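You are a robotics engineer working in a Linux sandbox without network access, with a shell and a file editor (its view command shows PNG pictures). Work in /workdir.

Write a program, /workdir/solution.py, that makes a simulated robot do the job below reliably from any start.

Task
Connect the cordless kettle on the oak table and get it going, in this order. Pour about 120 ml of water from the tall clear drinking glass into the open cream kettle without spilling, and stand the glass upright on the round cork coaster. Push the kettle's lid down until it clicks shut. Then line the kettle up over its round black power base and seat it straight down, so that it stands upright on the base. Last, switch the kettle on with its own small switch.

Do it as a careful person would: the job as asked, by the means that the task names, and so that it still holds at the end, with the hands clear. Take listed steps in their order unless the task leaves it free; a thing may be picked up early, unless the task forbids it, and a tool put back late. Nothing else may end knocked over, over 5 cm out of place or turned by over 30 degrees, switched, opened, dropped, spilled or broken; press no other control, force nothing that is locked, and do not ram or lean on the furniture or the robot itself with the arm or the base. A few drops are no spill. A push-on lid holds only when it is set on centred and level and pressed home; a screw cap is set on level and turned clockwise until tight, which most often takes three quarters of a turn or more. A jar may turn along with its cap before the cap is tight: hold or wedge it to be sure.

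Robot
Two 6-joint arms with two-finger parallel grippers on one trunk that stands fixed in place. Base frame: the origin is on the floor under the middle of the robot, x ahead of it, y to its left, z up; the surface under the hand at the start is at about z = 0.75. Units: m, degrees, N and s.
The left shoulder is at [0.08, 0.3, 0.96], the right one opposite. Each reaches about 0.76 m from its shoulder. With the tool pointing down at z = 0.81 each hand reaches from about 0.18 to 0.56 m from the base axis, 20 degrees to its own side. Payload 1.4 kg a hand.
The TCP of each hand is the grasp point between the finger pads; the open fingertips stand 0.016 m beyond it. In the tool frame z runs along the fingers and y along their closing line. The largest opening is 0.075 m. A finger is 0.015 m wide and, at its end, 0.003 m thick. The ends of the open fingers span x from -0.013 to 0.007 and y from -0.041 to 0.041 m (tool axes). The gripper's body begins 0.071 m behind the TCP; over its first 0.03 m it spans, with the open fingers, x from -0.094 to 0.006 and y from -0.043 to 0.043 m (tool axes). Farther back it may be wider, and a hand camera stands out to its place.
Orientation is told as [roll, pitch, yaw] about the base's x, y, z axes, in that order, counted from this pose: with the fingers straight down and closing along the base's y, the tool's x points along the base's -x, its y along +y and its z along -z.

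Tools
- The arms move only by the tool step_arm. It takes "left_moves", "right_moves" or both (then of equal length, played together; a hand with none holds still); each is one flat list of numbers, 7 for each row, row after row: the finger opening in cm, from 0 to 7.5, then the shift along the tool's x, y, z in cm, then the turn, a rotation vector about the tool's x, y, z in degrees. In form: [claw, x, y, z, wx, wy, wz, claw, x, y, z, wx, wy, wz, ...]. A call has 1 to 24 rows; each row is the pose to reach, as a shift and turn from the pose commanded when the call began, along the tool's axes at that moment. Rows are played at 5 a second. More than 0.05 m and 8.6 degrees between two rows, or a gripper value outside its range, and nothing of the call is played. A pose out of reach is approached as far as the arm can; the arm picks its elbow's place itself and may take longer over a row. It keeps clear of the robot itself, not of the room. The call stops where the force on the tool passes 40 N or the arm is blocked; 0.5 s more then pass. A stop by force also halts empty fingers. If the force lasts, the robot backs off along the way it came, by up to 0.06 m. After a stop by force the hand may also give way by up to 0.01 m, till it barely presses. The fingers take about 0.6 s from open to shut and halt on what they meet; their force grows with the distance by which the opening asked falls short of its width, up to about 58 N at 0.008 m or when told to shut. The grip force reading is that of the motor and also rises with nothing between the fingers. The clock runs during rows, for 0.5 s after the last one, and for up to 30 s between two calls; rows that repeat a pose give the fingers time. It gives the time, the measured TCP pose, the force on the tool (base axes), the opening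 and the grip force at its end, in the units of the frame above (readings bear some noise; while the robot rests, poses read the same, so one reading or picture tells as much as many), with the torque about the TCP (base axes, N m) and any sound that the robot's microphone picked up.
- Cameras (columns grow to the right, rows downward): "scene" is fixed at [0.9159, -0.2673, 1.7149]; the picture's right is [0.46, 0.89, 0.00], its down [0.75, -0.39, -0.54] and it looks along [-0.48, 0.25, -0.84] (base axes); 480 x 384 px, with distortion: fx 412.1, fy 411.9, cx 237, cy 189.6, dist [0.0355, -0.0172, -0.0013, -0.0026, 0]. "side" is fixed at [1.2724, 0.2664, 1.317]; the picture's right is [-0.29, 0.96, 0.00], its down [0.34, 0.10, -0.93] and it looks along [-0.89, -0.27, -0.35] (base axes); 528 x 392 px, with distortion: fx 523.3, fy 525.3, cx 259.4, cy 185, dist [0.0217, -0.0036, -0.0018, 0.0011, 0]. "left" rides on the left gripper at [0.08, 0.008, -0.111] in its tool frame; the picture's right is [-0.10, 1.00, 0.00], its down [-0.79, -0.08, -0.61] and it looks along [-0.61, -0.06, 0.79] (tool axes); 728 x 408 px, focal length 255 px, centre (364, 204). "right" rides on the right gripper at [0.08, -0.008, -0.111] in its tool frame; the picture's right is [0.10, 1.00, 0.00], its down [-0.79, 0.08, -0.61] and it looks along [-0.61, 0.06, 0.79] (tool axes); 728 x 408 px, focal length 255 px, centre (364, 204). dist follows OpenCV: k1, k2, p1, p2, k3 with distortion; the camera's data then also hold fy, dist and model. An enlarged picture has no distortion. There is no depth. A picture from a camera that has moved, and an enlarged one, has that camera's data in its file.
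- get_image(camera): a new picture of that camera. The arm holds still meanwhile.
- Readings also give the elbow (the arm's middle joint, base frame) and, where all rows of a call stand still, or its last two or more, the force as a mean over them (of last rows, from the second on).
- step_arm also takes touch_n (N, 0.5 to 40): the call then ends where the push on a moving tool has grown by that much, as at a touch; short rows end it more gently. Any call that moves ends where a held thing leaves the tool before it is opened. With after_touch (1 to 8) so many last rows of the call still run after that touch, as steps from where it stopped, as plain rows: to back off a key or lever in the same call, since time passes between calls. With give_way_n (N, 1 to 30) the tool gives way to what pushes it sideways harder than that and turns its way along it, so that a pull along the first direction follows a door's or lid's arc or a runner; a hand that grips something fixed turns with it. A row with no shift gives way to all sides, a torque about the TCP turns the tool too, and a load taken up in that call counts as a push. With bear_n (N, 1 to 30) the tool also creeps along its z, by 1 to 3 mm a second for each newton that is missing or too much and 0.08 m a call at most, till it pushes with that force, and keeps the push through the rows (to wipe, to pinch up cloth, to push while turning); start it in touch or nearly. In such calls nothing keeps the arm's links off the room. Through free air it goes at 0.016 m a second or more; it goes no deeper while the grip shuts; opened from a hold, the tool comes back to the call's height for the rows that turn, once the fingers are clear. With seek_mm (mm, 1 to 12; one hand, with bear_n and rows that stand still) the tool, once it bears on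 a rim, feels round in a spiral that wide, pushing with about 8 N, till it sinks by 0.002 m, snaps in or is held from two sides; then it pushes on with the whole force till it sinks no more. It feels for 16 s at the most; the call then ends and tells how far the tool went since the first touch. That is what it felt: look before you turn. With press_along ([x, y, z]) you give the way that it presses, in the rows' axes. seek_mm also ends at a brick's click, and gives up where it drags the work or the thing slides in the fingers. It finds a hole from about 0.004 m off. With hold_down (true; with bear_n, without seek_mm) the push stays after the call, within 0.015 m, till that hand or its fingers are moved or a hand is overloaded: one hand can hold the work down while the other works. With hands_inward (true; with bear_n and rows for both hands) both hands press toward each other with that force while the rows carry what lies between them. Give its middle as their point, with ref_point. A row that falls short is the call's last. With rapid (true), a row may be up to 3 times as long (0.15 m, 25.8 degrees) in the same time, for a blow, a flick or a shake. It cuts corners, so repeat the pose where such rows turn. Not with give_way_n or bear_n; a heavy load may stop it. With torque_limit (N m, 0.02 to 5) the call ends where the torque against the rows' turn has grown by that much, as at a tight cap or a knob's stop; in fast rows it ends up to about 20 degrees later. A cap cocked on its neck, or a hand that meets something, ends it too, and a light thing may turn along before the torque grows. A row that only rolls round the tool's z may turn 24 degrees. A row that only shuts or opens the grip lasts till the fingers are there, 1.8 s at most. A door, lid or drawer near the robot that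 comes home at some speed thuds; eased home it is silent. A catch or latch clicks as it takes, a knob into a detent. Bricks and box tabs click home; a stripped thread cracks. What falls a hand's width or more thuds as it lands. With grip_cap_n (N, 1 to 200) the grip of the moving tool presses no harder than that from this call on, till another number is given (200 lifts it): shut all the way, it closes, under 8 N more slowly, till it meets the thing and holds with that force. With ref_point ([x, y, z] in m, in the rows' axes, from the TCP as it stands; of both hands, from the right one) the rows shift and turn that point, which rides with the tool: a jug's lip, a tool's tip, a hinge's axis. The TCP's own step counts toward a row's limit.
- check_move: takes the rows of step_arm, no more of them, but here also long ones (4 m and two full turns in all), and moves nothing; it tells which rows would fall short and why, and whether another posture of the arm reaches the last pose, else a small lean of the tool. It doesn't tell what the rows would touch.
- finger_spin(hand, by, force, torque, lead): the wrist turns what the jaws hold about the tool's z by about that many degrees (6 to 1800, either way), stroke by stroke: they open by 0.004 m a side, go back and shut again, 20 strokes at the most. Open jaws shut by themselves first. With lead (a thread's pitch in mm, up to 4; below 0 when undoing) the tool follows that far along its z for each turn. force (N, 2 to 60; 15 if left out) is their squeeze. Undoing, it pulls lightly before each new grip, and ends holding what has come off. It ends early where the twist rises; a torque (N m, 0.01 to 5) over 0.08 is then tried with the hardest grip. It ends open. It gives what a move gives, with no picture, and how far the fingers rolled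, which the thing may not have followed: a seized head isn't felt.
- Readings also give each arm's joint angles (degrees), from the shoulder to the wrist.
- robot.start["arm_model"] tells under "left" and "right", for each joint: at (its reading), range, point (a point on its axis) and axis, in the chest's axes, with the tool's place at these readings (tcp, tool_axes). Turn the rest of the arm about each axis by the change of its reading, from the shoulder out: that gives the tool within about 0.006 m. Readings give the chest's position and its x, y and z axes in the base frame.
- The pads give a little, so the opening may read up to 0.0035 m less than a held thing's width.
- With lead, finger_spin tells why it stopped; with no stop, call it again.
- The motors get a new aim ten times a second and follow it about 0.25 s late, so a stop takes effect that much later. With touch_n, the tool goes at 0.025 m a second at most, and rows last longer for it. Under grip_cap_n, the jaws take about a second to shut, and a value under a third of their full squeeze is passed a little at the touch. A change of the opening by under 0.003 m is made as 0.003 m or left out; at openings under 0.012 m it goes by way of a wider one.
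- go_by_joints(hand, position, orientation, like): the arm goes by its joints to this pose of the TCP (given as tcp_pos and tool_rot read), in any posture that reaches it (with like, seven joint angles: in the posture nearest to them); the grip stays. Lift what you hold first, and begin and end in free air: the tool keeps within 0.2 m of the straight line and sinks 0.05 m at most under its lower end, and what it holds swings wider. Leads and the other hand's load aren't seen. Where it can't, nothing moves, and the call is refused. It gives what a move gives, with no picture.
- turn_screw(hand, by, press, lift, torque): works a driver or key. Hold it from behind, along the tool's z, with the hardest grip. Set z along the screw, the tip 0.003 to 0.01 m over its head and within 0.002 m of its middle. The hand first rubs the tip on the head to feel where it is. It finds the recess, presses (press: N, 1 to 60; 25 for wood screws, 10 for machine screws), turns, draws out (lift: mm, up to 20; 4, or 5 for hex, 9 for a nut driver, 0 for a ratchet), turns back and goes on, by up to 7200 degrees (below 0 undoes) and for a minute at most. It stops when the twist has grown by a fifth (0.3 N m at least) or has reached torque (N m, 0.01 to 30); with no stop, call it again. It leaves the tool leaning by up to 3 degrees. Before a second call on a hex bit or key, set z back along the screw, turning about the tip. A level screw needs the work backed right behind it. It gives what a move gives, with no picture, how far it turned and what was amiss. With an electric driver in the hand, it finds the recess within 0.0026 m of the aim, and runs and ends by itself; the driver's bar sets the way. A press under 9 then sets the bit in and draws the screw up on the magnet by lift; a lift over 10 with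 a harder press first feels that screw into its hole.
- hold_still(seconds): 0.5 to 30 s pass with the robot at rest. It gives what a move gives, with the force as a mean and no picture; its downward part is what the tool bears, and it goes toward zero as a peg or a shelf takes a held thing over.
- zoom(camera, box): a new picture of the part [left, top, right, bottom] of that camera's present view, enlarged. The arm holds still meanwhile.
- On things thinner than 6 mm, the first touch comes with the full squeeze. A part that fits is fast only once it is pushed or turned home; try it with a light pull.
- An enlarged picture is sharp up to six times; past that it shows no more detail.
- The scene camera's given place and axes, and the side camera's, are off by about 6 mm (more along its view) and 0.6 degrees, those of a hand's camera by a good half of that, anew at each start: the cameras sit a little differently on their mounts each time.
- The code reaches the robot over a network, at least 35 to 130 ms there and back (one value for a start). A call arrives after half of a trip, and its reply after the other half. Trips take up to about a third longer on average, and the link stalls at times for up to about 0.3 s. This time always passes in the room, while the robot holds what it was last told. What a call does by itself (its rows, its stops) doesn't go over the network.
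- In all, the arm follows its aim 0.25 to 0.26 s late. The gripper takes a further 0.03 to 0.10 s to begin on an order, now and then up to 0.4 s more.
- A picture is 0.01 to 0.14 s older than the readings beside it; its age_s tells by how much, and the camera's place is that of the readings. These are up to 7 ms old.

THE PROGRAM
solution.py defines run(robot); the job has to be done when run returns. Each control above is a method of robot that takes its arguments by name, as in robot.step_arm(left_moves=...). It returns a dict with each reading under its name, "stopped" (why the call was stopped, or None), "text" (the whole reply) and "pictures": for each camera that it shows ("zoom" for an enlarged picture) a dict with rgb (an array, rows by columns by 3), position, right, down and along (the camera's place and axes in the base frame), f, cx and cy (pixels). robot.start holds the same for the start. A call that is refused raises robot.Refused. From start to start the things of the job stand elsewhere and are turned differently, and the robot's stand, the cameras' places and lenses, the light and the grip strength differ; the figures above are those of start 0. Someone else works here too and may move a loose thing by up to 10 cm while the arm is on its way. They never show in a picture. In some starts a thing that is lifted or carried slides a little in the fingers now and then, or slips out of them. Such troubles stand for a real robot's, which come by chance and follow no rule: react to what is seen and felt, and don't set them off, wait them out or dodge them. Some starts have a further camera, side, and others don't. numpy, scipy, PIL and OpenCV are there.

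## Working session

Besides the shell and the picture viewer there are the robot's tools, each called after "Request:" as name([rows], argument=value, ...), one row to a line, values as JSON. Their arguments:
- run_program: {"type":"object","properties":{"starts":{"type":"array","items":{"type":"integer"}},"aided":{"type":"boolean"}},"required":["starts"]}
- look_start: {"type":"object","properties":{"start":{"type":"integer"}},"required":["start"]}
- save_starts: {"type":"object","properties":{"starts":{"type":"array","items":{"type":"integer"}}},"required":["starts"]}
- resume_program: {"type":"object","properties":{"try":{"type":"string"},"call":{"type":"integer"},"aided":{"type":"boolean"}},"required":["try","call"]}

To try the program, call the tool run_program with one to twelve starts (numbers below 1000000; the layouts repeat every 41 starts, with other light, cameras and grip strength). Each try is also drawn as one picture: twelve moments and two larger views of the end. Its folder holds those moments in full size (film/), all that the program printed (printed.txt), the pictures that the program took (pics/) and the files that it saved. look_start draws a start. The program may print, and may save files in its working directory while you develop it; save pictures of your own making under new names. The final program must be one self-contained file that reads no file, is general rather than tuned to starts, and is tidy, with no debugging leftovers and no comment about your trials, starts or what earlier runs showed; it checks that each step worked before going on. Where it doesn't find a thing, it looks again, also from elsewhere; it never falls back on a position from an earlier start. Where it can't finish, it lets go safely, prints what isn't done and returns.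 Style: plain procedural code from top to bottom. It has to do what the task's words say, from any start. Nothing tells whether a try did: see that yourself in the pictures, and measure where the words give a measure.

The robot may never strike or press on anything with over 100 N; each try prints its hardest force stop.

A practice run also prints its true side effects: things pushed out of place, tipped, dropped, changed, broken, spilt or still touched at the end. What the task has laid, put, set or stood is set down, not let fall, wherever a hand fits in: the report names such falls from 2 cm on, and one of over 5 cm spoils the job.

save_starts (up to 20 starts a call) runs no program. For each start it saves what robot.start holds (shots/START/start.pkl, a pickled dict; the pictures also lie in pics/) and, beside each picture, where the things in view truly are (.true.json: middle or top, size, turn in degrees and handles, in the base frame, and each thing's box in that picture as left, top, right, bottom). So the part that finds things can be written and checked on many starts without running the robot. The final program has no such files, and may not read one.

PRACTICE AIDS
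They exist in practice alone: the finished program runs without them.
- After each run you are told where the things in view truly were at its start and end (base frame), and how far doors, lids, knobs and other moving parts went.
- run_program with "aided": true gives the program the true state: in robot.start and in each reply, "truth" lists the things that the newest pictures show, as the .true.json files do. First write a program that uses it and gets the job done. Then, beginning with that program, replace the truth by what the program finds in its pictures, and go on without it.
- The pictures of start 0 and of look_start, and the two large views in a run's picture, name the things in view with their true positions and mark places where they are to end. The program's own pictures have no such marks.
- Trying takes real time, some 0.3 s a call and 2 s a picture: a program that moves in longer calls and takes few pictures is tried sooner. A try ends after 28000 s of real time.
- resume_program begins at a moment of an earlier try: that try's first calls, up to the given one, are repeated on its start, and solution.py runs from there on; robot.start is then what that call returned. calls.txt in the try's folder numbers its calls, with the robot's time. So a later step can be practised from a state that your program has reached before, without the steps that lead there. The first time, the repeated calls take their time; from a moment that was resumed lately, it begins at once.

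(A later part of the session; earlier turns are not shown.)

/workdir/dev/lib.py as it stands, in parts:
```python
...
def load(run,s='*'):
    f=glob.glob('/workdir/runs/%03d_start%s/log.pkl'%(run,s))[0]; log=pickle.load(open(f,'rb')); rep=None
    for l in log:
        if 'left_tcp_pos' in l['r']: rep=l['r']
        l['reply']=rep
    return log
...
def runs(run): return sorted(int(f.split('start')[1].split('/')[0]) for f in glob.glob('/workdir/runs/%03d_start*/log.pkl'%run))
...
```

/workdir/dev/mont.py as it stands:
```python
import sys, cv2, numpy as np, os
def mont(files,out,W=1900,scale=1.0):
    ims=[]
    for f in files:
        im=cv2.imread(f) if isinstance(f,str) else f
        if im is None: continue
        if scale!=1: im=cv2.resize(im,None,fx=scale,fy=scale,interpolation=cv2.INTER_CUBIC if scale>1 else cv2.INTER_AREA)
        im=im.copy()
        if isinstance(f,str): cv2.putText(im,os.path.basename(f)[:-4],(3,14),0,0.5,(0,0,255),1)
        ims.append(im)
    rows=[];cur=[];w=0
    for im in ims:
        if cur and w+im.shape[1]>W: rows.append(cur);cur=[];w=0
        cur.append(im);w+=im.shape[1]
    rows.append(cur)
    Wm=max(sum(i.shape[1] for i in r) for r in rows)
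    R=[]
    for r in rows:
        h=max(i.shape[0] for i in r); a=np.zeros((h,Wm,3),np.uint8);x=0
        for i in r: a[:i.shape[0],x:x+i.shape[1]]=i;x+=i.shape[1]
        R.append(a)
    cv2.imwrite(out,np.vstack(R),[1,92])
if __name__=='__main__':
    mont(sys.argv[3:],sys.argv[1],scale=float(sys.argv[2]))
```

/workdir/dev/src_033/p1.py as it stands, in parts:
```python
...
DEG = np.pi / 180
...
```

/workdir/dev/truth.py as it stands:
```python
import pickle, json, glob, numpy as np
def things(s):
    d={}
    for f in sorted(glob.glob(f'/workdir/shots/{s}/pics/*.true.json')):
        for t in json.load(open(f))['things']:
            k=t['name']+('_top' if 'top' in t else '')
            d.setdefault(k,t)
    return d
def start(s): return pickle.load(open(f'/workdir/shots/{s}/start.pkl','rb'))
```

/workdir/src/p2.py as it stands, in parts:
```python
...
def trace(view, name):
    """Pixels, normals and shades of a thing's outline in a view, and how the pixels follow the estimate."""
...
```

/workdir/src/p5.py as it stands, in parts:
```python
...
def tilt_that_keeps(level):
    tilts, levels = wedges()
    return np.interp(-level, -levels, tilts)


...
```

Request:
run_program(starts=[73,74,76,77,78,80,81,83,84,85,86,87], aided=true)

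```text
start 73: the program ran to its end; ended at 321 s after 221 calls; force stops 0; side effects: none; picture: runs/044_start73/film.png
truly, at the start (base frame, m): tall glass middle [0.464, -0.302, 0.838], turned 75.0 degrees; kettle middle [0.433, -0.109, 0.848], turned 5.0 degrees; coaster middle [0.598, -0.345, 0.753], turned 21.0 degrees; kettle lid middle [0.455, -0.107, 1.006], turned to 81.8 degrees (shut 0.0, open 82.0); kettle base top [0.516, 0.254, 0.767], turned 162.0 degrees; kettle switch middle [0.466, -0.203, 0.772], turned to 0.0 degrees (shut 0.0, open 14.0); kettle base cord middle [0.403, 0.354, 0.779]; kettle plug middle [0.42, 0.458, 0.89], turned 0.0 degrees; kettle base middle [0.516, 0.254, 0.761], turned 162.0 degrees; water jug middle [0.45, -0.65, 0.855], turned 120.0 degrees; sugar bowl lid middle [0.43, -0.41, 0.826], turned 90.0 degrees; sugar bowl middle [0.43, -0.41, 0.782], turned 90.0 degrees; iron plug middle [0.67, 0.458, 0.89], turned 0.0 degrees; spray bottle middle [0.42, -0.86, 0.885], turned 70.0 degrees; spray bottle trigger middle [0.407, -0.894, 0.975], turned to -0.0 degrees (shut 0.0, open 20.0); dial middle [0.6, -0.73, 0.798], turned to 0.0 degrees (shut 0.0, open 355.0)
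truly, at the end (base frame, m): tall glass middle [0.597, -0.342, 0.844], turned 75.0 degrees; kettle middle [0.497, 0.226, 0.864], turned -130.0 degrees; coaster middle [0.598, -0.345, 0.753], turned 21.0 degrees; kettle lid middle [0.516, 0.247, 0.965], turned to -0.0 degrees (shut 0.0, open 82.0); kettle base top [0.516, 0.254, 0.767], turned 162.0 degrees; kettle switch middle [0.409, 0.27, 0.779], turned to 14.0 degrees (shut 0.0, open 14.0); kettle plug middle [0.42, 0.458, 0.89], turned 0.0 degrees; sugar bowl lid middle [0.43, -0.41, 0.826], turned 90.0 degrees; kettle base cord middle [0.403, 0.354, 0.779]; sugar bowl middle [0.43, -0.41, 0.782], turned 90.0 degrees; kettle base middle [0.516, 0.254, 0.761], turned 162.0 degrees
truly, parts that move: kettle lid turns from 0 (shut) to 82 (open) degrees: 81.8 at the start, -0 to 82 on the way, -0 at the end; kettle switch turns from 0 (shut) to 14 (open) degrees: 0 at the start, 0 to 14 on the way, 14 at the end; spray bottle trigger turns from 0 (shut) to 20 (open) degrees: -0 at the start, -0 to -0 on the way, -0 at the end; dial turns from 0 (shut) to 355 (open) degrees: 0 at the start, 0 to 0 on the way, 0 at the end; iron heat dial turns from 0 (shut) to 270 (open) degrees: 0 at the start, 0 to 0 on the way, 0 at the end
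Poured about 116 ml.
All steps are done.
calls 221 sim 320.8 real 963 cpu 67 MB 275

start 74: the program ran to its end; ended at 272 s after 206 calls; force stops 0; side effects: none; picture: runs/044_start74/film.png
truly, at the start (base frame, m): tall glass middle [0.388, -0.167, 0.838], turned 58.0 degrees; kettle middle [0.485, 0.006, 0.848], turned -4.0 degrees; coaster middle [0.566, -0.181, 0.753], turned 174.0 degrees; kettle lid middle [0.507, 0.005, 1.006], turned to 81.8 degrees (shut 0.0, open 82.0); kettle base top [0.452, 0.348, 0.767], turned 3.0 degrees; kettle switch middle [0.502, -0.092, 0.772], turned to 0.0 degrees (shut 0.0, open 14.0); sugar bowl lid middle [0.38, -0.36, 0.826], turned 90.0 degrees; sugar bowl middle [0.38, -0.36, 0.782], turned 90.0 degrees; kettle base middle [0.452, 0.348, 0.761], turned 3.0 degrees; kettle plug middle [0.37, 0.508, 0.89], turned 0.0 degrees; kettle base cord middle [0.458, 0.467, 0.779]; upholstery button middle [0.625, -0.39, 0.758], turned 90.0 degrees; iron plug middle [0.62, 0.508, 0.89], turned 0.0 degrees; water jug middle [0.4, -0.6, 0.855], turned 120.0 degrees; lid middle [0.66, -0.6, 0.839], turned 90.0 degrees; iron heat dial middle [0.78, 0.185, 0.835], turned to 0.0 degrees (shut 0.0, open 270.0)
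truly, at the end (base frame, m): tall glass middle [0.568, -0.182, 0.844], turned 24.0 degrees; kettle middle [0.434, 0.32, 0.864], turned -119.0 degrees; coaster middle [0.566, -0.181, 0.753], turned 174.0 degrees; kettle lid middle [0.448, 0.344, 0.965], turned to -0.0 degrees (shut 0.0, open 82.0); kettle base top [0.452, 0.348, 0.767], turned 3.0 degrees; kettle switch middle [0.339, 0.346, 0.779], turned to 14.0 degrees (shut 0.0, open 14.0); sugar bowl lid middle [0.38, -0.36, 0.826], turned 90.0 degrees; kettle plug middle [0.37, 0.508, 0.89], turned 0.0 degrees; sugar bowl middle [0.38, -0.36, 0.782], turned 90.0 degrees; kettle base middle [0.452, 0.348, 0.761], turned 3.0 degrees; kettle base cord middle [0.458, 0.467, 0.779]; water jug middle [0.4, -0.6, 0.855], turned 120.0 degrees
truly, parts that move: kettle lid turns from 0 (shut) to 82 (open) degrees: 81.8 at the start, -0 to 81.9 on the way, -0 at the end; kettle switch turns from 0 (shut) to 14 (open) degrees: 0 at the start, 0 to 14 on the way, 14 at the end; iron heat dial turns from 0 (shut) to 270 (open) degrees: 0 at the start, 0 to 0 on the way, 0 at the end
Poured about 115 ml.
All steps are done.
calls 206 sim 271.9 real 750 cpu 51 MB 276

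start 76: the program ran to its end; ended at 304 s after 230 calls; force stops 0; side effects: none; picture: runs/044_start76/film.png
truly, at the start (base frame, m): tall glass middle [0.406, -0.14, 0.838], turned -165.0 degrees; kettle middle [0.527, 0.016, 0.848], turned -171.0 degrees; coaster middle [0.585, -0.234, 0.753], turned 73.0 degrees; kettle lid middle [0.506, 0.013, 1.006], turned to 81.8 degrees (shut 0.0, open 82.0); kettle base top [0.44, 0.246, 0.767], turned 99.0 degrees; kettle switch middle [0.489, 0.108, 0.772], turned to 0.0 degrees (shut 0.0, open 14.0); sugar bowl lid middle [0.43, -0.31, 0.826], turned 90.0 degrees; sugar bowl middle [0.43, -0.31, 0.782], turned 90.0 degrees; kettle base middle [0.44, 0.246, 0.761], turned 99.0 degrees; kettle base cord middle [0.395, 0.45, 0.779]; kettle plug middle [0.42, 0.558, 0.89], turned 0.0 degrees; water jug middle [0.45, -0.55, 0.855], turned 120.0 degrees; upholstery button middle [0.675, -0.34, 0.758], turned 90.0 degrees; upholstery button middle [0.67, -0.45, 0.758], turned 90.0 degrees; upholstery button middle [0.72, -0.4, 0.758], turned 90.0 degrees; iron plug middle [0.67, 0.558, 0.89], turned 0.0 degrees
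truly, at the end (base frame, m): tall glass middle [0.587, -0.236, 0.844], turned 129.0 degrees; kettle middle [0.417, 0.222, 0.864], turned -135.0 degrees; coaster middle [0.586, -0.234, 0.753], turned 73.0 degrees; kettle lid middle [0.437, 0.241, 0.965], turned to -0.0 degrees (shut 0.0, open 82.0); kettle base top [0.44, 0.246, 0.767], turned 100.0 degrees; kettle switch middle [0.332, 0.272, 0.779], turned to 14.0 degrees (shut 0.0, open 14.0); sugar bowl lid middle [0.43, -0.31, 0.826], turned 90.0 degrees; sugar bowl middle [0.43, -0.31, 0.782], turned 90.0 degrees; kettle plug middle [0.42, 0.558, 0.89], turned 0.0 degrees; kettle base cord middle [0.395, 0.45, 0.779]; kettle base middle [0.44, 0.246, 0.761], turned 100.0 degrees; water jug middle [0.45, -0.55, 0.855], turned 120.0 degrees
truly, parts that move: kettle lid turns from 0 (shut) to 82 (open) degrees: 81.8 at the start, -0 to 81.9 on the way, -0 at the end; kettle switch turns from 0 (shut) to 14 (open) degrees: 0 at the start, 0 to 14 on the way, 14 at the end; dial turns from 0 (shut) to 355 (open) degrees: 0 at the start, 0 to 0 on the way, 0 at the end; iron heat dial turns from 0 (shut) to 270 (open) degrees: 0 at the start, 0 to 0 on the way, 0 at the end
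Poured about 123 ml.
All steps are done.
calls 230 sim 304.4 real 914 cpu 64 MB 278

start 77: the program ran to its end; ended at 239 s after 191 calls; force stops 0; side effects: none; picture: runs/044_start77/film.png
truly, at the start (base frame, m): tall glass middle [0.409, -0.183, 0.838], turned 108.0 degrees; kettle middle [0.523, 0.02, 0.848], turned -8.0 degrees; coaster middle [0.617, -0.213, 0.753], turned 144.0 degrees; kettle lid middle [0.545, 0.017, 1.006], turned to 81.8 degrees (shut 0.0, open 82.0); kettle base top [0.519, 0.401, 0.767], turned -174.0 degrees; kettle switch middle [0.533, -0.079, 0.772], turned to 0.0 degrees (shut 0.0, open 14.0); sugar bowl lid middle [0.43, -0.31, 0.826], turned 90.0 degrees; sugar bowl middle [0.43, -0.31, 0.782], turned 90.0 degrees; kettle base cord middle [0.408, 0.453, 0.78]; kettle base middle [0.519, 0.401, 0.761], turned -174.0 degrees; kettle plug middle [0.42, 0.558, 0.89], turned 0.0 degrees; water jug middle [0.45, -0.55, 0.855], turned 120.0 degrees; upholstery button middle [0.675, -0.34, 0.758], turned 90.0 degrees; iron plug middle [0.67, 0.558, 0.89], turned 0.0 degrees; dial middle [0.6, -0.63, 0.798], turned to 0.0 degrees (shut 0.0, open 355.0); lid middle [0.71, -0.55, 0.839], turned 90.0 degrees
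truly, at the end (base frame, m): tall glass middle [0.615, -0.216, 0.844], turned -141.0 degrees; kettle middle [0.508, 0.372, 0.864], turned -109.0 degrees; coaster middle [0.617, -0.213, 0.753], turned 144.0 degrees; kettle lid middle [0.518, 0.398, 0.965], turned to -0.0 degrees (shut 0.0, open 82.0); kettle base top [0.519, 0.401, 0.767], turned -174.0 degrees; kettle switch middle [0.41, 0.381, 0.779], turned to 14.0 degrees (shut 0.0, open 14.0); sugar bowl lid middle [0.43, -0.31, 0.826], turned 90.0 degrees; sugar bowl middle [0.43, -0.31, 0.782], turned 90.0 degrees; kettle plug middle [0.42, 0.558, 0.89], turned 0.0 degrees; kettle base cord middle [0.408, 0.453, 0.78]; water jug middle [0.45, -0.55, 0.855], turned 120.0 degrees; kettle base middle [0.519, 0.401, 0.761], turned -174.0 degrees
truly, parts that move: kettle lid turns from 0 (shut) to 82 (open) degrees: 81.8 at the start, -0 to 81.9 on the way, -0 at the end; kettle switch turns from 0 (shut) to 14 (open) degrees: 0 at the start, 0 to 14 on the way, 14 at the end; dial turns from 0 (shut) to 355 (open) degrees: 0 at the start, 0 to 0 on the way, 0 at the end; iron heat dial turns from 0 (shut) to 270 (open) degrees: 0 at the start, 0 to 0 on the way, 0 at the end
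Poured about 115 ml.
All steps are done.
calls 191 sim 239.1 real 593 cpu 48 MB 272

start 78: the program ran to its end; ended at 304 s after 222 calls; force stops 0; side effects: none; picture: runs/044_start78/film.png
truly, at the start (base frame, m): tall glass middle [0.483, -0.263, 0.838], turned 168.0 degrees; kettle middle [0.532, 0.006, 0.848], turned -18.0 degrees; coaster middle [0.644, -0.334, 0.753], turned -90.0 degrees; kettle lid middle [0.553, 0.0, 1.006], turned to 81.8 degrees (shut 0.0, open 82.0); kettle base top [0.524, 0.286, 0.767], turned 28.0 degrees; kettle switch middle [0.525, -0.093, 0.772], turned to 0.0 degrees (shut 0.0, open 14.0); kettle base middle [0.524, 0.286, 0.761], turned 28.0 degrees; sugar bowl lid middle [0.48, -0.36, 0.826], turned 90.0 degrees; sugar bowl middle [0.48, -0.36, 0.782], turned 90.0 degrees; kettle plug middle [0.47, 0.508, 0.89], turned 0.0 degrees; kettle base cord middle [0.52, 0.455, 0.774]; water jug middle [0.5, -0.6, 0.855], turned 120.0 degrees; iron plug middle [0.72, 0.508, 0.89], turned 0.0 degrees; upholstery button middle [0.725, -0.39, 0.758], turned 90.0 degrees
truly, at the end (base frame, m): tall glass middle [0.641, -0.332, 0.844], turned 175.0 degrees; kettle middle [0.506, 0.262, 0.864], turned -125.0 degrees; coaster middle [0.644, -0.334, 0.753], turned -90.0 degrees; kettle lid middle [0.522, 0.285, 0.965], turned to -0.0 degrees (shut 0.0, open 82.0); kettle switch middle [0.414, 0.297, 0.779], turned to 14.0 degrees (shut 0.0, open 14.0); kettle plug middle [0.47, 0.508, 0.89], turned 0.0 degrees; sugar bowl lid middle [0.48, -0.36, 0.826], turned 90.0 degrees; sugar bowl middle [0.48, -0.36, 0.782], turned 90.0 degrees; kettle base middle [0.524, 0.286, 0.761], turned 28.0 degrees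; kettle base cord middle [0.52, 0.455, 0.774]
truly, parts that move: kettle lid turns from 0 (shut) to 82 (open) degrees: 81.8 at the start, -0 to 82 on the way, -0 at the end; kettle switch turns from 0 (shut) to 14 (open) degrees: 0 at the start, 0 to 14 on the way, 14 at the end; iron heat dial turns from 0 (shut) to 270 (open) degrees: 0 at the start, 0 to 0 on the way, 0 at the end
Poured about 121 ml.
All steps are done.
calls 222 sim 303.5 real 927 cpu 65 MB 280

start 80: the program ran to its end; ended at 213 s after 158 calls; force stops 0; side effects: none; picture: runs/044_start80/film.png
truly, at the start (base frame, m): tall glass middle [0.333, -0.079, 0.838], turned 31.0 degrees; kettle middle [0.492, 0.101, 0.848], turned 103.0 degrees; coaster middle [0.529, -0.172, 0.753], turned 171.0 degrees; kettle lid middle [0.487, 0.122, 1.006], turned to 81.8 degrees (shut 0.0, open 82.0); kettle base top [0.409, 0.366, 0.767], turned -4.0 degrees; kettle switch middle [0.581, 0.146, 0.772], turned to 0.0 degrees (shut 0.0, open 14.0); sugar bowl lid middle [0.38, -0.31, 0.826], turned 90.0 degrees; sugar bowl middle [0.38, -0.31, 0.782], turned 90.0 degrees; kettle base middle [0.409, 0.366, 0.761], turned -4.0 degrees; kettle base cord middle [0.441, 0.495, 0.777]; kettle plug middle [0.37, 0.558, 0.89], turned 0.0 degrees; water jug middle [0.4, -0.55, 0.855], turned 120.0 degrees; upholstery button middle [0.625, -0.34, 0.758], turned 90.0 degrees; upholstery button middle [0.62, -0.45, 0.758], turned 90.0 degrees; upholstery button middle [0.67, -0.4, 0.758], turned 90.0 degrees; iron plug middle [0.62, 0.558, 0.89], turned 0.0 degrees
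truly, at the end (base frame, m): tall glass middle [0.528, -0.176, 0.844], turned -52.0 degrees; kettle middle [0.397, 0.336, 0.864], turned -114.0 degrees; coaster middle [0.529, -0.172, 0.753], turned 171.0 degrees; kettle lid middle [0.409, 0.361, 0.965], turned to -0.0 degrees (shut 0.0, open 82.0); kettle base top [0.409, 0.366, 0.767], turned -4.0 degrees; kettle switch middle [0.3, 0.354, 0.779], turned to 14.0 degrees (shut 0.0, open 14.0); sugar bowl lid middle [0.38, -0.31, 0.826], turned 90.0 degrees; sugar bowl middle [0.38, -0.31, 0.782], turned 90.0 degrees; kettle plug middle [0.37, 0.558, 0.89], turned 0.0 degrees; kettle base middle [0.409, 0.366, 0.761], turned -4.0 degrees; water jug middle [0.4, -0.55, 0.855], turned 120.0 degrees; kettle base cord middle [0.441, 0.495, 0.777]
truly, parts that move: kettle lid turns from 0 (shut) to 82 (open) degrees: 81.8 at the start, -0 to 81.8 on the way, -0 at the end; kettle switch turns from 0 (shut) to 14 (open) degrees: 0 at the start, 0 to 14 on the way, 14 at the end; dial turns from 0 (shut) to 355 (open) degrees: 0 at the start, 0 to 0 on the way, 0 at the end; iron heat dial turns from 0 (shut) to 270 (open) degrees: 0 at the start, 0 to 0 on the way, 0 at the end
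Poured about 117 ml.
All steps are done.
calls 158 sim 213.4 real 611 cpu 37 MB 276

start 81: the program ran to its end; ended at 215 s after 167 calls; force stops 0; side effects: none; picture: runs/044_start81/film.png
truly, at the start (base frame, m): tall glass middle [0.387, -0.153, 0.838], turned 111.0 degrees; kettle middle [0.49, -0.002, 0.848], turned -170.0 degrees; coaster middle [0.568, -0.242, 0.753], turned -95.0 degrees; kettle lid middle [0.469, -0.006, 1.006], turned to 81.8 degrees (shut 0.0, open 82.0); kettle base top [0.509, 0.271, 0.767], turned 146.0 degrees; kettle switch middle [0.45, 0.089, 0.772], turned to 0.0 degrees (shut 0.0, open 14.0); sugar bowl lid middle [0.43, -0.36, 0.826], turned 90.0 degrees; sugar bowl middle [0.43, -0.36, 0.782], turned 90.0 degrees; kettle base cord middle [0.402, 0.402, 0.779]; kettle base middle [0.509, 0.271, 0.761], turned 146.0 degrees; kettle plug middle [0.42, 0.508, 0.89], turned 0.0 degrees; water jug middle [0.45, -0.6, 0.855], turned 120.0 degrees; upholstery button middle [0.675, -0.39, 0.758], turned 90.0 degrees; iron plug middle [0.67, 0.508, 0.89], turned 0.0 degrees; upholstery button middle [0.67, -0.5, 0.758], turned 90.0 degrees; upholstery button middle [0.72, -0.45, 0.758], turned 90.0 degrees
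truly, at the end (base frame, m): tall glass middle [0.57, -0.244, 0.844], turned 41.0 degrees; kettle middle [0.488, 0.25, 0.864], turned -128.0 degrees; coaster middle [0.568, -0.242, 0.753], turned -95.0 degrees; kettle lid middle [0.506, 0.272, 0.965], turned to -0.0 degrees (shut 0.0, open 82.0); kettle base top [0.509, 0.271, 0.767], turned 146.0 degrees; kettle switch middle [0.399, 0.291, 0.779], turned to 14.0 degrees (shut 0.0, open 14.0); sugar bowl lid middle [0.43, -0.36, 0.826], turned 90.0 degrees; kettle plug middle [0.42, 0.508, 0.89], turned 0.0 degrees; kettle base cord middle [0.402, 0.402, 0.779]; sugar bowl middle [0.43, -0.36, 0.782], turned 90.0 degrees; kettle base middle [0.509, 0.271, 0.761], turned 146.0 degrees
truly, parts that move: kettle lid turns from 0 (shut) to 82 (open) degrees: 81.8 at the start, -0 to 81.9 on the way, -0 at the end; kettle switch turns from 0 (shut) to 14 (open) degrees: 0 at the start, 0 to 14 on the way, 14 at the end; iron heat dial turns from 0 (shut) to 270 (open) degrees: 0 at the start, 0 to 0 on the way, 0 at the end
Poured about 116 ml.
All steps are done.
calls 167 sim 215.1 real 706 cpu 42 MB 269

start 83: the simulator could not run this start; take another

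start 84: the program ran to its end; ended at 300 s after 213 calls; force stops 0; side effects: none; picture: runs/044_start84/film.png
truly, at the start (base frame, m): tall glass middle [0.36, -0.29, 0.838], turned 146.0 degrees; kettle middle [0.509, -0.036, 0.848], turned 174.0 degrees; coaster middle [0.568, -0.219, 0.753], turned -8.0 degrees; kettle lid middle [0.487, -0.034, 1.006], turned to 81.8 degrees (shut 0.0, open 82.0); kettle base top [0.371, 0.207, 0.767], turned -6.0 degrees; kettle switch middle [0.495, 0.063, 0.772], turned to 0.0 degrees (shut 0.0, open 14.0); kettle base cord middle [0.424, 0.355, 0.783]; sugar bowl lid middle [0.38, -0.41, 0.826], turned 90.0 degrees; kettle plug middle [0.37, 0.458, 0.89], turned 0.0 degrees; sugar bowl middle [0.38, -0.41, 0.782], turned 90.0 degrees; kettle base middle [0.371, 0.207, 0.761], turned -6.0 degrees; iron plug middle [0.62, 0.458, 0.89], turned 0.0 degrees; upholstery button middle [0.625, -0.44, 0.758], turned 90.0 degrees; upholstery button middle [0.62, -0.55, 0.758], turned 90.0 degrees; upholstery button middle [0.67, -0.5, 0.758], turned 90.0 degrees; water jug middle [0.4, -0.65, 0.855], turned 120.0 degrees
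truly, at the end (base frame, m): tall glass middle [0.568, -0.22, 0.844], turned -145.0 degrees; kettle middle [0.344, 0.183, 0.864], turned -140.0 degrees; coaster middle [0.568, -0.219, 0.753], turned -8.0 degrees; kettle lid middle [0.366, 0.2, 0.965], turned to -0.0 degrees (shut 0.0, open 82.0); kettle switch middle [0.265, 0.242, 0.779], turned to 14.0 degrees (shut 0.0, open 14.0); kettle plug middle [0.37, 0.458, 0.89], turned 0.0 degrees; sugar bowl lid middle [0.38, -0.41, 0.826], turned 90.0 degrees; kettle base cord middle [0.424, 0.355, 0.783]; sugar bowl middle [0.38, -0.41, 0.782], turned 90.0 degrees; kettle base middle [0.371, 0.207, 0.761], turned -6.0 degrees; iron plug middle [0.62, 0.458, 0.89], turned 0.0 degrees
truly, parts that move: kettle lid turns from 0 (shut) to 82 (open) degrees: 81.8 at the start, -0 to 81.8 on the way, -0 at the end; kettle switch turns from 0 (shut) to 14 (open) degrees: 0 at the start, 0 to 14 on the way, 14 at the end; iron heat dial turns from 0 (shut) to 270 (open) degrees: 0 at the start, 0 to 0 on the way, 0 at the end
Poured about 116 ml.
Trouble with seating the kettle on its base: the kettle has slid down in the fingers.
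All steps are done.
calls 213 sim 299.7 real 901 cpu 62 MB 309

start 85: the program ran to its end; ended at 303 s after 219 calls; force stops 0; side effects: none; picture: runs/044_start85/film.png
truly, at the start (base frame, m): tall glass middle [0.393, -0.133, 0.838], turned -177.0 degrees; kettle middle [0.531, 0.001, 0.848], turned 3.0 degrees; coaster middle [0.578, -0.216, 0.753], turned -17.0 degrees; kettle lid middle [0.553, 0.003, 1.006], turned to 81.8 degrees (shut 0.0, open 82.0); kettle base top [0.431, 0.411, 0.767], turned -150.0 degrees; kettle switch middle [0.56, -0.094, 0.772], turned to 0.0 degrees (shut 0.0, open 14.0); sugar bowl lid middle [0.43, -0.31, 0.826], turned 90.0 degrees; sugar bowl middle [0.43, -0.31, 0.782], turned 90.0 degrees; kettle base cord middle [0.381, 0.441, 0.791]; kettle base middle [0.431, 0.411, 0.761], turned -150.0 degrees; kettle plug middle [0.42, 0.558, 0.89], turned 0.0 degrees; water jug middle [0.45, -0.55, 0.855], turned 120.0 degrees; upholstery button middle [0.675, -0.34, 0.758], turned 90.0 degrees; upholstery button middle [0.72, -0.4, 0.758], turned 90.0 degrees; iron plug middle [0.67, 0.558, 0.89], turned 0.0 degrees; dial middle [0.6, -0.63, 0.798], turned to 0.0 degrees (shut 0.0, open 355.0)
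truly, at the end (base frame, m): tall glass middle [0.581, -0.219, 0.844], turned 106.0 degrees; kettle middle [0.426, 0.383, 0.867], turned -112.0 degrees; coaster middle [0.578, -0.216, 0.753], turned -17.0 degrees; kettle lid middle [0.44, 0.406, 0.968], turned to -0.0 degrees (shut 0.0, open 82.0); kettle base top [0.431, 0.411, 0.767], turned -150.0 degrees; kettle switch middle [0.326, 0.4, 0.785], turned to 14.0 degrees (shut 0.0, open 14.0); sugar bowl lid middle [0.43, -0.31, 0.826], turned 90.0 degrees; sugar bowl middle [0.43, -0.31, 0.782], turned 90.0 degrees; kettle base cord middle [0.383, 0.444, 0.784]; kettle plug middle [0.42, 0.558, 0.89], turned 0.0 degrees; kettle base middle [0.431, 0.411, 0.761], turned -150.0 degrees; water jug middle [0.45, -0.55, 0.855], turned 120.0 degrees
truly, parts that move: kettle lid turns from 0 (shut) to 82 (open) degrees: 81.8 at the start, -0 to 82 on the way, -0 at the end; kettle switch turns from 0 (shut) to 14 (open) degrees: 0 at the start, 0 to 14 on the way, 14 at the end; dial turns from 0 (shut) to 355 (open) degrees: 0 at the start, 0 to 0 on the way, 0 at the end; iron heat dial turns from 0 (shut) to 270 (open) degrees: 0 at the start, 0 to 0 on the way, 0 at the end
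Poured about 119 ml.
All steps are done.
calls 219 sim 303.0 real 943 cpu 64 MB 281

start 86: the program ran to its end; ended at 295 s after 204 calls; force stops 0; side effects: none; picture: runs/044_start86/film.png
truly, at the start (base frame, m): tall glass middle [0.568, -0.156, 0.838], turned 10.0 degrees; kettle middle [0.526, -0.002, 0.848], turned 10.0 degrees; coaster middle [0.668, -0.271, 0.753], turned 95.0 degrees; kettle lid middle [0.547, 0.003, 1.006], turned to 81.8 degrees (shut 0.0, open 82.0); kettle base top [0.491, 0.348, 0.767], turned 58.0 degrees; kettle switch middle [0.566, -0.093, 0.772], turned to 0.0 degrees (shut 0.0, open 14.0); sugar bowl lid middle [0.48, -0.36, 0.826], turned 90.0 degrees; sugar bowl middle [0.48, -0.36, 0.782], turned 90.0 degrees; kettle base middle [0.491, 0.348, 0.761], turned 58.0 degrees; kettle plug middle [0.47, 0.508, 0.89], turned 0.0 degrees; kettle base cord middle [0.448, 0.48, 0.776]; water jug middle [0.5, -0.6, 0.855], turned 120.0 degrees; upholstery button middle [0.725, -0.39, 0.758], turned 90.0 degrees; iron plug middle [0.72, 0.508, 0.89], turned 0.0 degrees; upholstery button middle [0.72, -0.5, 0.758], turned 90.0 degrees; upholstery button middle [0.77, -0.45, 0.758], turned 90.0 degrees
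truly, at the end (base frame, m): tall glass middle [0.662, -0.271, 0.844], turned -32.0 degrees; kettle middle [0.472, 0.32, 0.864], turned -119.0 degrees; coaster middle [0.668, -0.271, 0.753], turned 95.0 degrees; kettle lid middle [0.486, 0.344, 0.965], turned to -0.0 degrees (shut 0.0, open 82.0); kettle base top [0.491, 0.348, 0.767], turned 58.0 degrees; kettle switch middle [0.377, 0.345, 0.779], turned to 14.0 degrees (shut 0.0, open 14.0); sugar bowl lid middle [0.48, -0.36, 0.826], turned 90.0 degrees; kettle plug middle [0.47, 0.508, 0.89], turned 0.0 degrees; sugar bowl middle [0.48, -0.36, 0.782], turned 90.0 degrees; kettle base middle [0.491, 0.348, 0.761], turned 58.0 degrees; kettle base cord middle [0.448, 0.48, 0.776]
truly, parts that move: kettle lid turns from 0 (shut) to 82 (open) degrees: 81.8 at the start, -0 to 81.8 on the way, -0 at the end; kettle switch turns from 0 (shut) to 14 (open) degrees: 0 at the start, 0 to 14 on the way, 14 at the end; iron heat dial turns from 0 (shut) to 270 (open) degrees: 0 at the start, 0 to 0 on the way, 0 at the end
Poured about 119 ml.
All steps are done.
calls 204 sim 294.9 real 956 cpu 66 MB 277

start 87: the program ran to its end; ended at 315 s after 222 calls; force stops 0; side effects: none; picture: runs/044_start87/film.png
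truly, at the start (base frame, m): tall glass middle [0.491, -0.224, 0.838], turned -97.0 degrees; kettle middle [0.557, -0.059, 0.848], turned 7.0 degrees; coaster middle [0.616, -0.227, 0.753], turned 16.0 degrees; kettle lid middle [0.579, -0.056, 1.006], turned to 81.8 degrees (shut 0.0, open 82.0); kettle base top [0.602, 0.279, 0.767], turned 102.0 degrees; kettle switch middle [0.593, -0.152, 0.772], turned to 0.0 degrees (shut 0.0, open 14.0); kettle base cord middle [0.497, 0.417, 0.775]; kettle plug middle [0.52, 0.458, 0.89], turned 0.0 degrees; kettle base middle [0.602, 0.279, 0.761], turned 102.0 degrees; sugar bowl lid middle [0.53, -0.41, 0.826], turned 90.0 degrees; sugar bowl middle [0.53, -0.41, 0.782], turned 90.0 degrees; iron plug middle [0.77, 0.458, 0.89], turned 0.0 degrees; water jug middle [0.55, -0.65, 0.855], turned 120.0 degrees
truly, at the end (base frame, m): tall glass middle [0.618, -0.219, 0.844], turned -118.0 degrees; kettle middle [0.579, 0.261, 0.864], turned -139.0 degrees; coaster middle [0.616, -0.227, 0.753], turned 16.0 degrees; kettle lid middle [0.6, 0.279, 0.965], turned to -0.0 degrees (shut 0.0, open 82.0); kettle base top [0.602, 0.279, 0.767], turned 102.0 degrees; kettle switch middle [0.499, 0.318, 0.779], turned to 14.0 degrees (shut 0.0, open 14.0); kettle plug middle [0.52, 0.458, 0.89], turned 0.0 degrees; sugar bowl lid middle [0.53, -0.41, 0.826], turned 90.0 degrees; kettle base cord middle [0.497, 0.417, 0.775]; sugar bowl middle [0.53, -0.41, 0.782], turned 90.0 degrees
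truly, parts that move: kettle lid turns from 0 (shut) to 82 (open) degrees: 81.8 at the start, -0 to 81.8 on the way, -0 at the end; kettle switch turns from 0 (shut) to 14 (open) degrees: 0 at the start, 0 to 14 on the way, 14 at the end; iron heat dial turns from 0 (shut) to 270 (open) degrees: 0 at the start, 0 to 0 on the way, 0 at the end
Poured about 136 ml.
All steps are done.
calls 222 sim 314.6 real 934 cpu 67 MB 275
```

```bash
cd /workdir; awk '/grasp right glass/{f=1} /Poured|observe coaster/{if(f)exit} f' runs/044_start87/trace.txt | grep -E "water_level|level_in_hand|tip_glass|rim_betw|observe_held|carry" | cut -c1-200; echo;  awk '/grasp right glass/{f=1} /Poured|observe coaster/{if(f)exit} f' runs/042_start60/trace.txt | grep -E "level_in_hand|tip_glass|observe_held" | cut -c1-160
```

```text
#79 120s carry W 4.7 lag 36mm est [ 0.494 -0.221  0.777] y53 t0.5 | true err [-1.  2.] foot 0.775 y-98 t1.0 age 0
#81 122s carry W 4.7 lag 27mm est [ 0.413 -0.172  0.809] y60 t0.2 | true err [-1.  2.] foot 0.809 y-90 t1.0 age 0
#84 126s observe_held ri:0.39 le:0.50 grip [ 1. -0. 99.] down 23.0 roll 0.4 w 0.0588 est [ 0.413 -0.173  0.811] y60 t1.0 | true err [-1.  1.] foot 0.809 y-90 t1.0 age 0
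#85 126s water_level left 80.4 clear 0.40
#85 126s level_in_hand 80.4 (expected 79.8)
#86 129s carry W 4.7 lag 26mm est [ 0.526 -0.107  0.836] y73 t0.9 | true err [-1.  3.] foot 0.831 y-77 t1.0 age 0
#89 133s carry W 4.7 lag 25mm est [ 0.547 -0.173  0.969] y42 t72.4 | true err [-1.  2.] foot 0.930 y-86 t71.0 age 0
#90 136s carry W 3.5 lag 23mm est [ 0.545 -0.173  0.994] y30 t82.6 | true err [-2.  1.] foot 0.954 y-94 t82.0 age 0
#92 139s carry W 3.5 lag 20mm est [ 0.544 -0.174  1.   ] y27 t84.2 | true err [-2.  0.] foot 0.961 y-102 t83.0 age 0
#95 147s carry W 3.7 lag 15mm est [ 0.529 -0.107  0.84 ] y74 t1.6 | true err [ 0. -0.] foot 0.835 y-76 t1.0 age 0
#95 147s tip_glass [109.  -35.   83.9] tipped 84.2 predicted 40.5
#96 150s carry W 3.7 lag 21mm est [ 0.411 -0.166  0.811] y61 t0.3 | true err [ 0. -1.] foot 0.808 y-89 t1.0 age 0
#99 153s observe_held ri:0.35 le:0.48 grip [ 1.  0. 97.] down 22.6 roll 0.4 w 0.0588 est [ 0.411 -0.167  0.813] y61 t0.2 | true err [ 1. -1.] foot 0.808 y-89 t1.0 age 0
#100 153s water_level left 37.6 clear 0.18
#101 153s water_level scene 43.7 clear 0.07
#102 153s water_level side 42.2 clear 0.45
#102 153s level_in_hand 42.2 (expected 40.5)
#103 156s carry W 3.7 lag 19mm est [ 0.554 -0.095  0.835] y87 t0.7 | true err [-0.  2.] foot 0.828 y-63 t1.0 age 0
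#106 160s carry W 3.7 lag 30mm est [ 0.592 -0.153  0.982] y47 t79.7 | true err [-0.  1.] foot 0.940 y-74 t78.0 age 0
#107 162s carry W 3.5 lag 29mm est [ 0.591 -0.152  0.999] y40 t85.1 | true err [-1.  1.] foot 0.957 y-85 t84.0 age 0
#109 166s carry W 3.5 lag 29mm est [ 0.591 -0.151  1.001] y39 t86.0 | true err [-1.  1.] foot 0.960 y-89 t84.0 age 0
#112 174s carry W 3.6 lag 13mm est [ 0.556 -0.093  0.84 ] y88 t1.5 | true err [ 1. -0.] foot 0.832 y-62 t1.0 age 0
#112 174s tip_glass [123.  -35.   86.1] tipped 86.0 predicted 33.6
#113 176s carry W 3.6 lag 20mm est [ 0.412 -0.166  0.809] y61 t0.2 | true err [ 3. -1.] foot 0.804 y-89 t2.0 age 0
#116 179s observe_held ri:0.39 le:0.51 grip [ 0.  0. 99.] down 23.4 roll 0.3 w 0.0588 est [ 0.412 -0.165  0.806] y61 t0.7 | true err [ 3. -1.] foot 0.804 y-89 t2.0 age 0
#117 179s water_level left 35.6 clear 0.34
#117 179s level_in_hand 35.6 (expected 33.6)
#118 183s carry W 3.6 lag 20mm est [ 0.525 -0.112  0.836] y73 t0.9 | true err [0. 3.] foot 0.833 y-77 t1.0 age 0
#121 187s carry W 3.6 lag 19mm est [ 0.547 -0.176  0.991] y32 t80.5 | true err [-0. -1.] foot 0.954 y-97 t80.0 age 0
#122 189s carry W 3.5 lag 18mm est [ 0.547 -0.175  1.009] y24 t86.0 | true err [-0. -1.] foot 0.970 y-115 t85.0 age 0
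#124 192s carry W 3.5 lag 17mm est [ 0.547 -0.174  1.011] y24 t86.6 | true err [0. 0.] foot 0.973 y-120 t86.0 age 0
#127 201s carry W 3.5 lag 13mm est [ 0.529 -0.108  0.84 ] y74 t1.4 | true err [ 1. -0.] foot 0.836 y-76 t1.0 age 0
#127 201s tip_glass [109.  -35.   86.5] tipped 86.6 predicted 32.9
#128 203s carry W 3.5 lag 20mm est [ 0.413 -0.167  0.809] y61 t0.4 | true err [ 2. -0.] foot 0.808 y-89 t1.0 age 0
#131 206s observe_held ri:0.38 le:0.51 grip [ 0.  0. 97.] down 23.0 roll 0.4 w 0.0588 est [ 0.413 -0.168  0.811] y61 t0.3 | true err [ 2. -1.] foot 0.808 y-89 t1.0 age 0
#132 206s water_level left 25.7 clear 0.49
#132 206s level_in_hand 25.7 (expected 32.9)

#59 103s observe_held ri:0.00 le:0.52 grip [  2.   0. 100.] down 22.7 roll 0.3 w 0.0582 est [ 0.405 -0.174  0.81 ] y45 t1.1 | true err [-4. -2.] foot 0.806 y19 
#60 103s level_in_hand 79.6 (expected 78.6)
#70 126s tip_glass [123. -35.  84.] tipped 83.9 predicted 42.0
#74 132s observe_held ri:0.41 le:0.53 grip [  1.   0. 101.] down 22.5 roll 0.8 w 0.0582 est [ 0.414 -0.171  0.809] y45 t0.8 | true err [-3. -3.] foot 0.807 y19 
#75 132s level_in_hand 38.4 (expected 42.0)
#85 154s tip_glass [123.  -35.   85.2] tipped 85.4 predicted 31.5
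#89 160s observe_held ri:0.45 le:0.51 grip [  0.   0. 102.] down 26.0 roll 0.9 w 0.0582 est [ 0.416 -0.165  0.81 ] y45 t3.6 | true err [-3. -3.] foot 0.805 y19 
#90 160s level_in_hand 38.4 (expected 31.5)
#100 181s tip_glass [116.  -45.   85.9] tipped 85.9 predicted 32.4
#104 186s observe_held ri:0.51 le:0.51 grip [ -0.   0. 103.] down 26.4 roll 0.5 w 0.0582 est [ 0.412 -0.167  0.809] y45 t0.6 | true err [-1. -3.] foot 0.807 y19
#105 186s level_in_hand 34.6 (expected 32.4)
#115 208s tip_glass [116.  -55.   86.4] tipped 86.6 predicted 31.5
#119 213s observe_held ri:0.45 le:0.55 grip [ -1.   0. 108.] down 30.7 roll 0.4 w 0.0582 est [ 0.417 -0.16   0.804] y46 t4.2 | true err [-3. -3.] foot 0.795 y20
#120 213s level_in_hand 34.6 (expected 31.5)
#130 235s tip_glass [123.  -55.   87.1] tipped 87.8 predicted 29.3
#134 241s observe_held ri:0.52 le:0.52 grip [ -2.   0. 113.] down 32.5 roll 0.6 w 0.0582 est [ 0.414 -0.162  0.806] y60 t2.1 | true err [-3. -2.] foot 0.802 y35
#135 241s level_in_hand 25.9 (expected 29.3)
```

```bash
cd /workdir/dev; cat > t_tip.py <<'E'
from lib import *
import re
rows=[]
for run in (31,32,41,42,43,44):
  for s in runs(run):
    tr=open('/workdir/runs/%03d_start%d/trace.txt'%(run,s)).read().split('\n')
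    ev=[]
    for l in tr:
        m=re.search(r'#(\d+) .*level_in_hand ([\d.]+)',l)
        if m: ev.append(('L',int(m.group(1)),float(m.group(2))))
        m=re.search(r'#(\d+) .*tip_glass \[\s*([-\d.]+)\s+([-\d.]+)\s+([-\d.]+)\s*\] tipped ([\d.]+)',l)
        if m: ev.append(('T',int(m.group(1)),*map(float,m.groups()[1:])))
    log=None; k=0
    for a,b,c in zip(ev,ev[1:],ev[2:]):
        if a[0]+b[0]+c[0]!='LTL': continue
        log=log or load(run,s)
        t=log[b[1]-1]['truth'].get('tall glass')
        if t is None or t['n']!=b[1]-1 or t['tilt']<70: continue
        h=t['foot_top_z'][1]-t['foot_top_z'][0]
        g=np.linspace(70,90,400); fine=g[np.argmin(abs(0.176*np.cos(g*DEG)+0.06*np.sin(g*DEG)-h))]
        k+=1; rows.append((run,s,k,b[2],b[3],b[5],t['tilt'],fine,a[2],c[2]))
R=np.array(rows); np.save('tips.npy',R)
E
python t_tip.py; python - <<'E'
import numpy as np
from lib import *
R=np.load('tips.npy'); print(len(R))
keep=np.array([tilt_that_keeps(l/1000)/DEG for l in R[:,9]])
ran=R[:,8]-R[:,9]>1.5
for name,sel in (('first',(R[:,2]==1)),('later ran',(R[:,2]>1)&ran),('later none',(R[:,2]>1)&~ran)):
    print(name,sel.sum(),'est-keep %.2f %.2f'%((R[sel,5]-keep[sel]).mean(),(R[sel,5]-keep[sel]).std()),'true-keep %.2f %.2f'%((R[sel,7]-keep[sel]).mean(),(R[sel,7]-keep[sel]).std()),'int-keep %.2f %.2f'%((R[sel,6]-keep[sel]).mean(),(R[sel,6]-keep[sel]).std()),'est-true %.2f %.2f'%((R[sel,5]-R[sel,7]).mean(),(R[sel,5]-R[sel,7]).std()))
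for tw in (102,109,116,123):
  for sp in (-25,-35,-45,-55):
    sel=(R[:,3]==tw)&(R[:,4]==sp)&ran
    if sel.sum()>1: print(tw,sp,sel.sum(),'est-keep %.2f %.2f'%((R[sel,5]-keep[sel]).mean(),(R[sel,5]-keep[sel]).std()),'est-true %.2f %.2f'%((R[sel,5]-R[sel,7]).mean(),(R[sel,5]-R[sel,7]).std()))
print([ (l,round(tilt_that_keeps(l/1000)/DEG,2)) for l in (25,30,35,40,45)])
E
```

```text
143
first 64 est-keep 0.30 0.85 true-keep -6.17 2.93 int-keep -0.37 1.00 est-true 6.47 3.12
later ran 61 est-keep 0.70 0.69 true-keep -5.48 2.81 int-keep 0.06 0.47 est-true 6.18 2.82
later none 18 est-keep 1.23 1.02 true-keep -7.14 2.42 int-keep -0.54 1.11 est-true 8.37 2.82
102 -35 2 est-keep 0.53 0.39 est-true 2.09 0.02
109 -35 8 est-keep 0.42 0.57 est-true 4.42 2.84
109 -45 6 est-keep -0.08 0.78 est-true 5.27 2.91
116 -35 18 est-keep 0.42 0.45 est-true 5.74 2.81
116 -45 58 est-keep 0.42 0.92 est-true 6.65 2.93
116 -55 9 est-keep 0.78 0.62 est-true 7.56 2.56
123 -35 16 est-keep 0.54 0.63 est-true 7.28 2.61
123 -55 4 est-keep 1.32 0.11 est-true 6.25 2.66
[(25, np.float64(86.67)), (30, np.float64(85.46)), (35, np.float64(84.35)), (40, np.float64(83.3)), (45, np.float64(82.29))]
```

```bash
cd /workdir/dev; python - <<'E'
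import numpy as np
from lib import *
R=np.load('tips.npy')
keep=np.array([tilt_that_keeps(l/1000)/DEG for l in R[:,9]])
ran=R[:,8]-R[:,9]>1.5
a=R[:,5]-keep; b=R[:,6]-keep
for i in np.where(((R[:,2]==1)&(abs(b)>0.8))|((R[:,2]>1)&(~ran|(abs(b)>0.8))))[0]: print(*R[i,:5].astype(int),'est',R[i,5],'true',R[i,6],'lev',R[i,8],R[i,9],'keep %.1f'%keep[i])
sel=(R[:,2]==1)&(R[:,0]!=41); print(np.histogram(b[sel],np.arange(-2,2.1,0.4))[0],np.histogram(a[sel],np.arange(-2,2.1,0.4))[0])
print(np.histogram((R[:,5]-R[:,6])[R[:,0]!=41],np.arange(-1.25,5,0.5))[0])
E
```

```text
31 5 2 116 -45 est 84.6 true 81.0 lev 39.1 40.6 keep 83.2
31 33 2 116 -45 est 84.2 true 84.0 lev 38.3 37.3 keep 83.9
31 35 2 116 -45 est 85.8 true 84.0 lev 38.4 38.3 keep 83.6
32 13 2 116 -45 est 87.2 true 87.0 lev 36.2 27.9 keep 86.0
32 22 2 123 -35 est 84.6 true 84.0 lev 36.2 35.0 keep 84.3
32 35 2 116 -35 est 84.7 true 85.0 lev 37.2 35.7 keep 84.2
41 79 2 116 -45 est 84.6 true 84.0 lev 37.6 37.2 keep 83.9
41 111 2 123 -35 est 84.6 true 85.0 lev 34.0 34.0 keep 84.6
41 111 3 123 -35 est 85.1 true 85.0 lev 34.0 32.5 keep 84.9
41 114 2 116 -55 est 85.5 true 85.0 lev 33.6 27.5 keep 86.0
41 130 1 116 -45 est 84.7 true 84.0 lev 77.9 23.9 keep 87.0
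42 41 2 116 -45 est 84.5 true 84.0 lev 38.4 36.9 keep 83.9
42 41 3 109 -35 est 84.9 true 84.0 lev 36.9 32.9 keep 84.8
42 54 1 123 -35 est 84.9 true 77.0 lev 75.4 37.3 keep 83.9
42 54 2 116 -55 est 87.2 true 83.0 lev 37.3 41.2 keep 83.1
42 59 1 116 -45 est 83.4 true 83.0 lev 82.9 34.1 keep 84.5
42 60 2 123 -35 est 85.4 true 81.0 lev 38.4 38.4 keep 83.6
42 60 4 116 -55 est 86.6 true 84.0 lev 34.6 34.6 keep 84.4
42 61 2 123 -35 est 85.5 true 83.0 lev 40.9 39.5 keep 83.4
43 60 2 123 -35 est 85.9 true 82.0 lev 37.8 38.1 keep 83.7
43 64 2 102 -35 est 84.3 true 84.0 lev 38.7 37.6 keep 83.8
43 64 3 102 -35 est 85.1 true 85.0 lev 37.6 35.8 keep 84.2
43 65 3 109 -45 est 86.2 true 86.0 lev 30.7 29.2 keep 85.6
43 66 1 116 -45 est 84.3 true 79.0 lev 79.3 55.3 keep 80.3
43 68 1 116 -45 est 84.2 true 83.0 lev 81.1 37.1 keep 83.9
43 68 2 116 -45 est 84.8 true 81.0 lev 37.1 37.4 keep 83.8
43 68 3 116 -55 est 85.3 true 82.0 lev 37.4 37.5 keep 83.8
43 68 4 123 -55 est 86.5 true 86.0 lev 37.5 31.4 keep 85.1
43 70 1 116 -45 est 83.8 true 83.0 lev 81.8 37.0 keep 83.9
43 72 1 109 -45 est 84.0 true 84.0 lev 81.6 30.7 keep 85.3
44 77 1 109 -45 est 84.0 true 83.0 lev 79.8 33.5 keep 84.7
[ 1  3  2  9 20 16  3  0  0  0] [ 0  1  1  4 11 15 11  8  2  0]
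[ 0 10 35 33 22  6  6  4  0  3  3  1]
```

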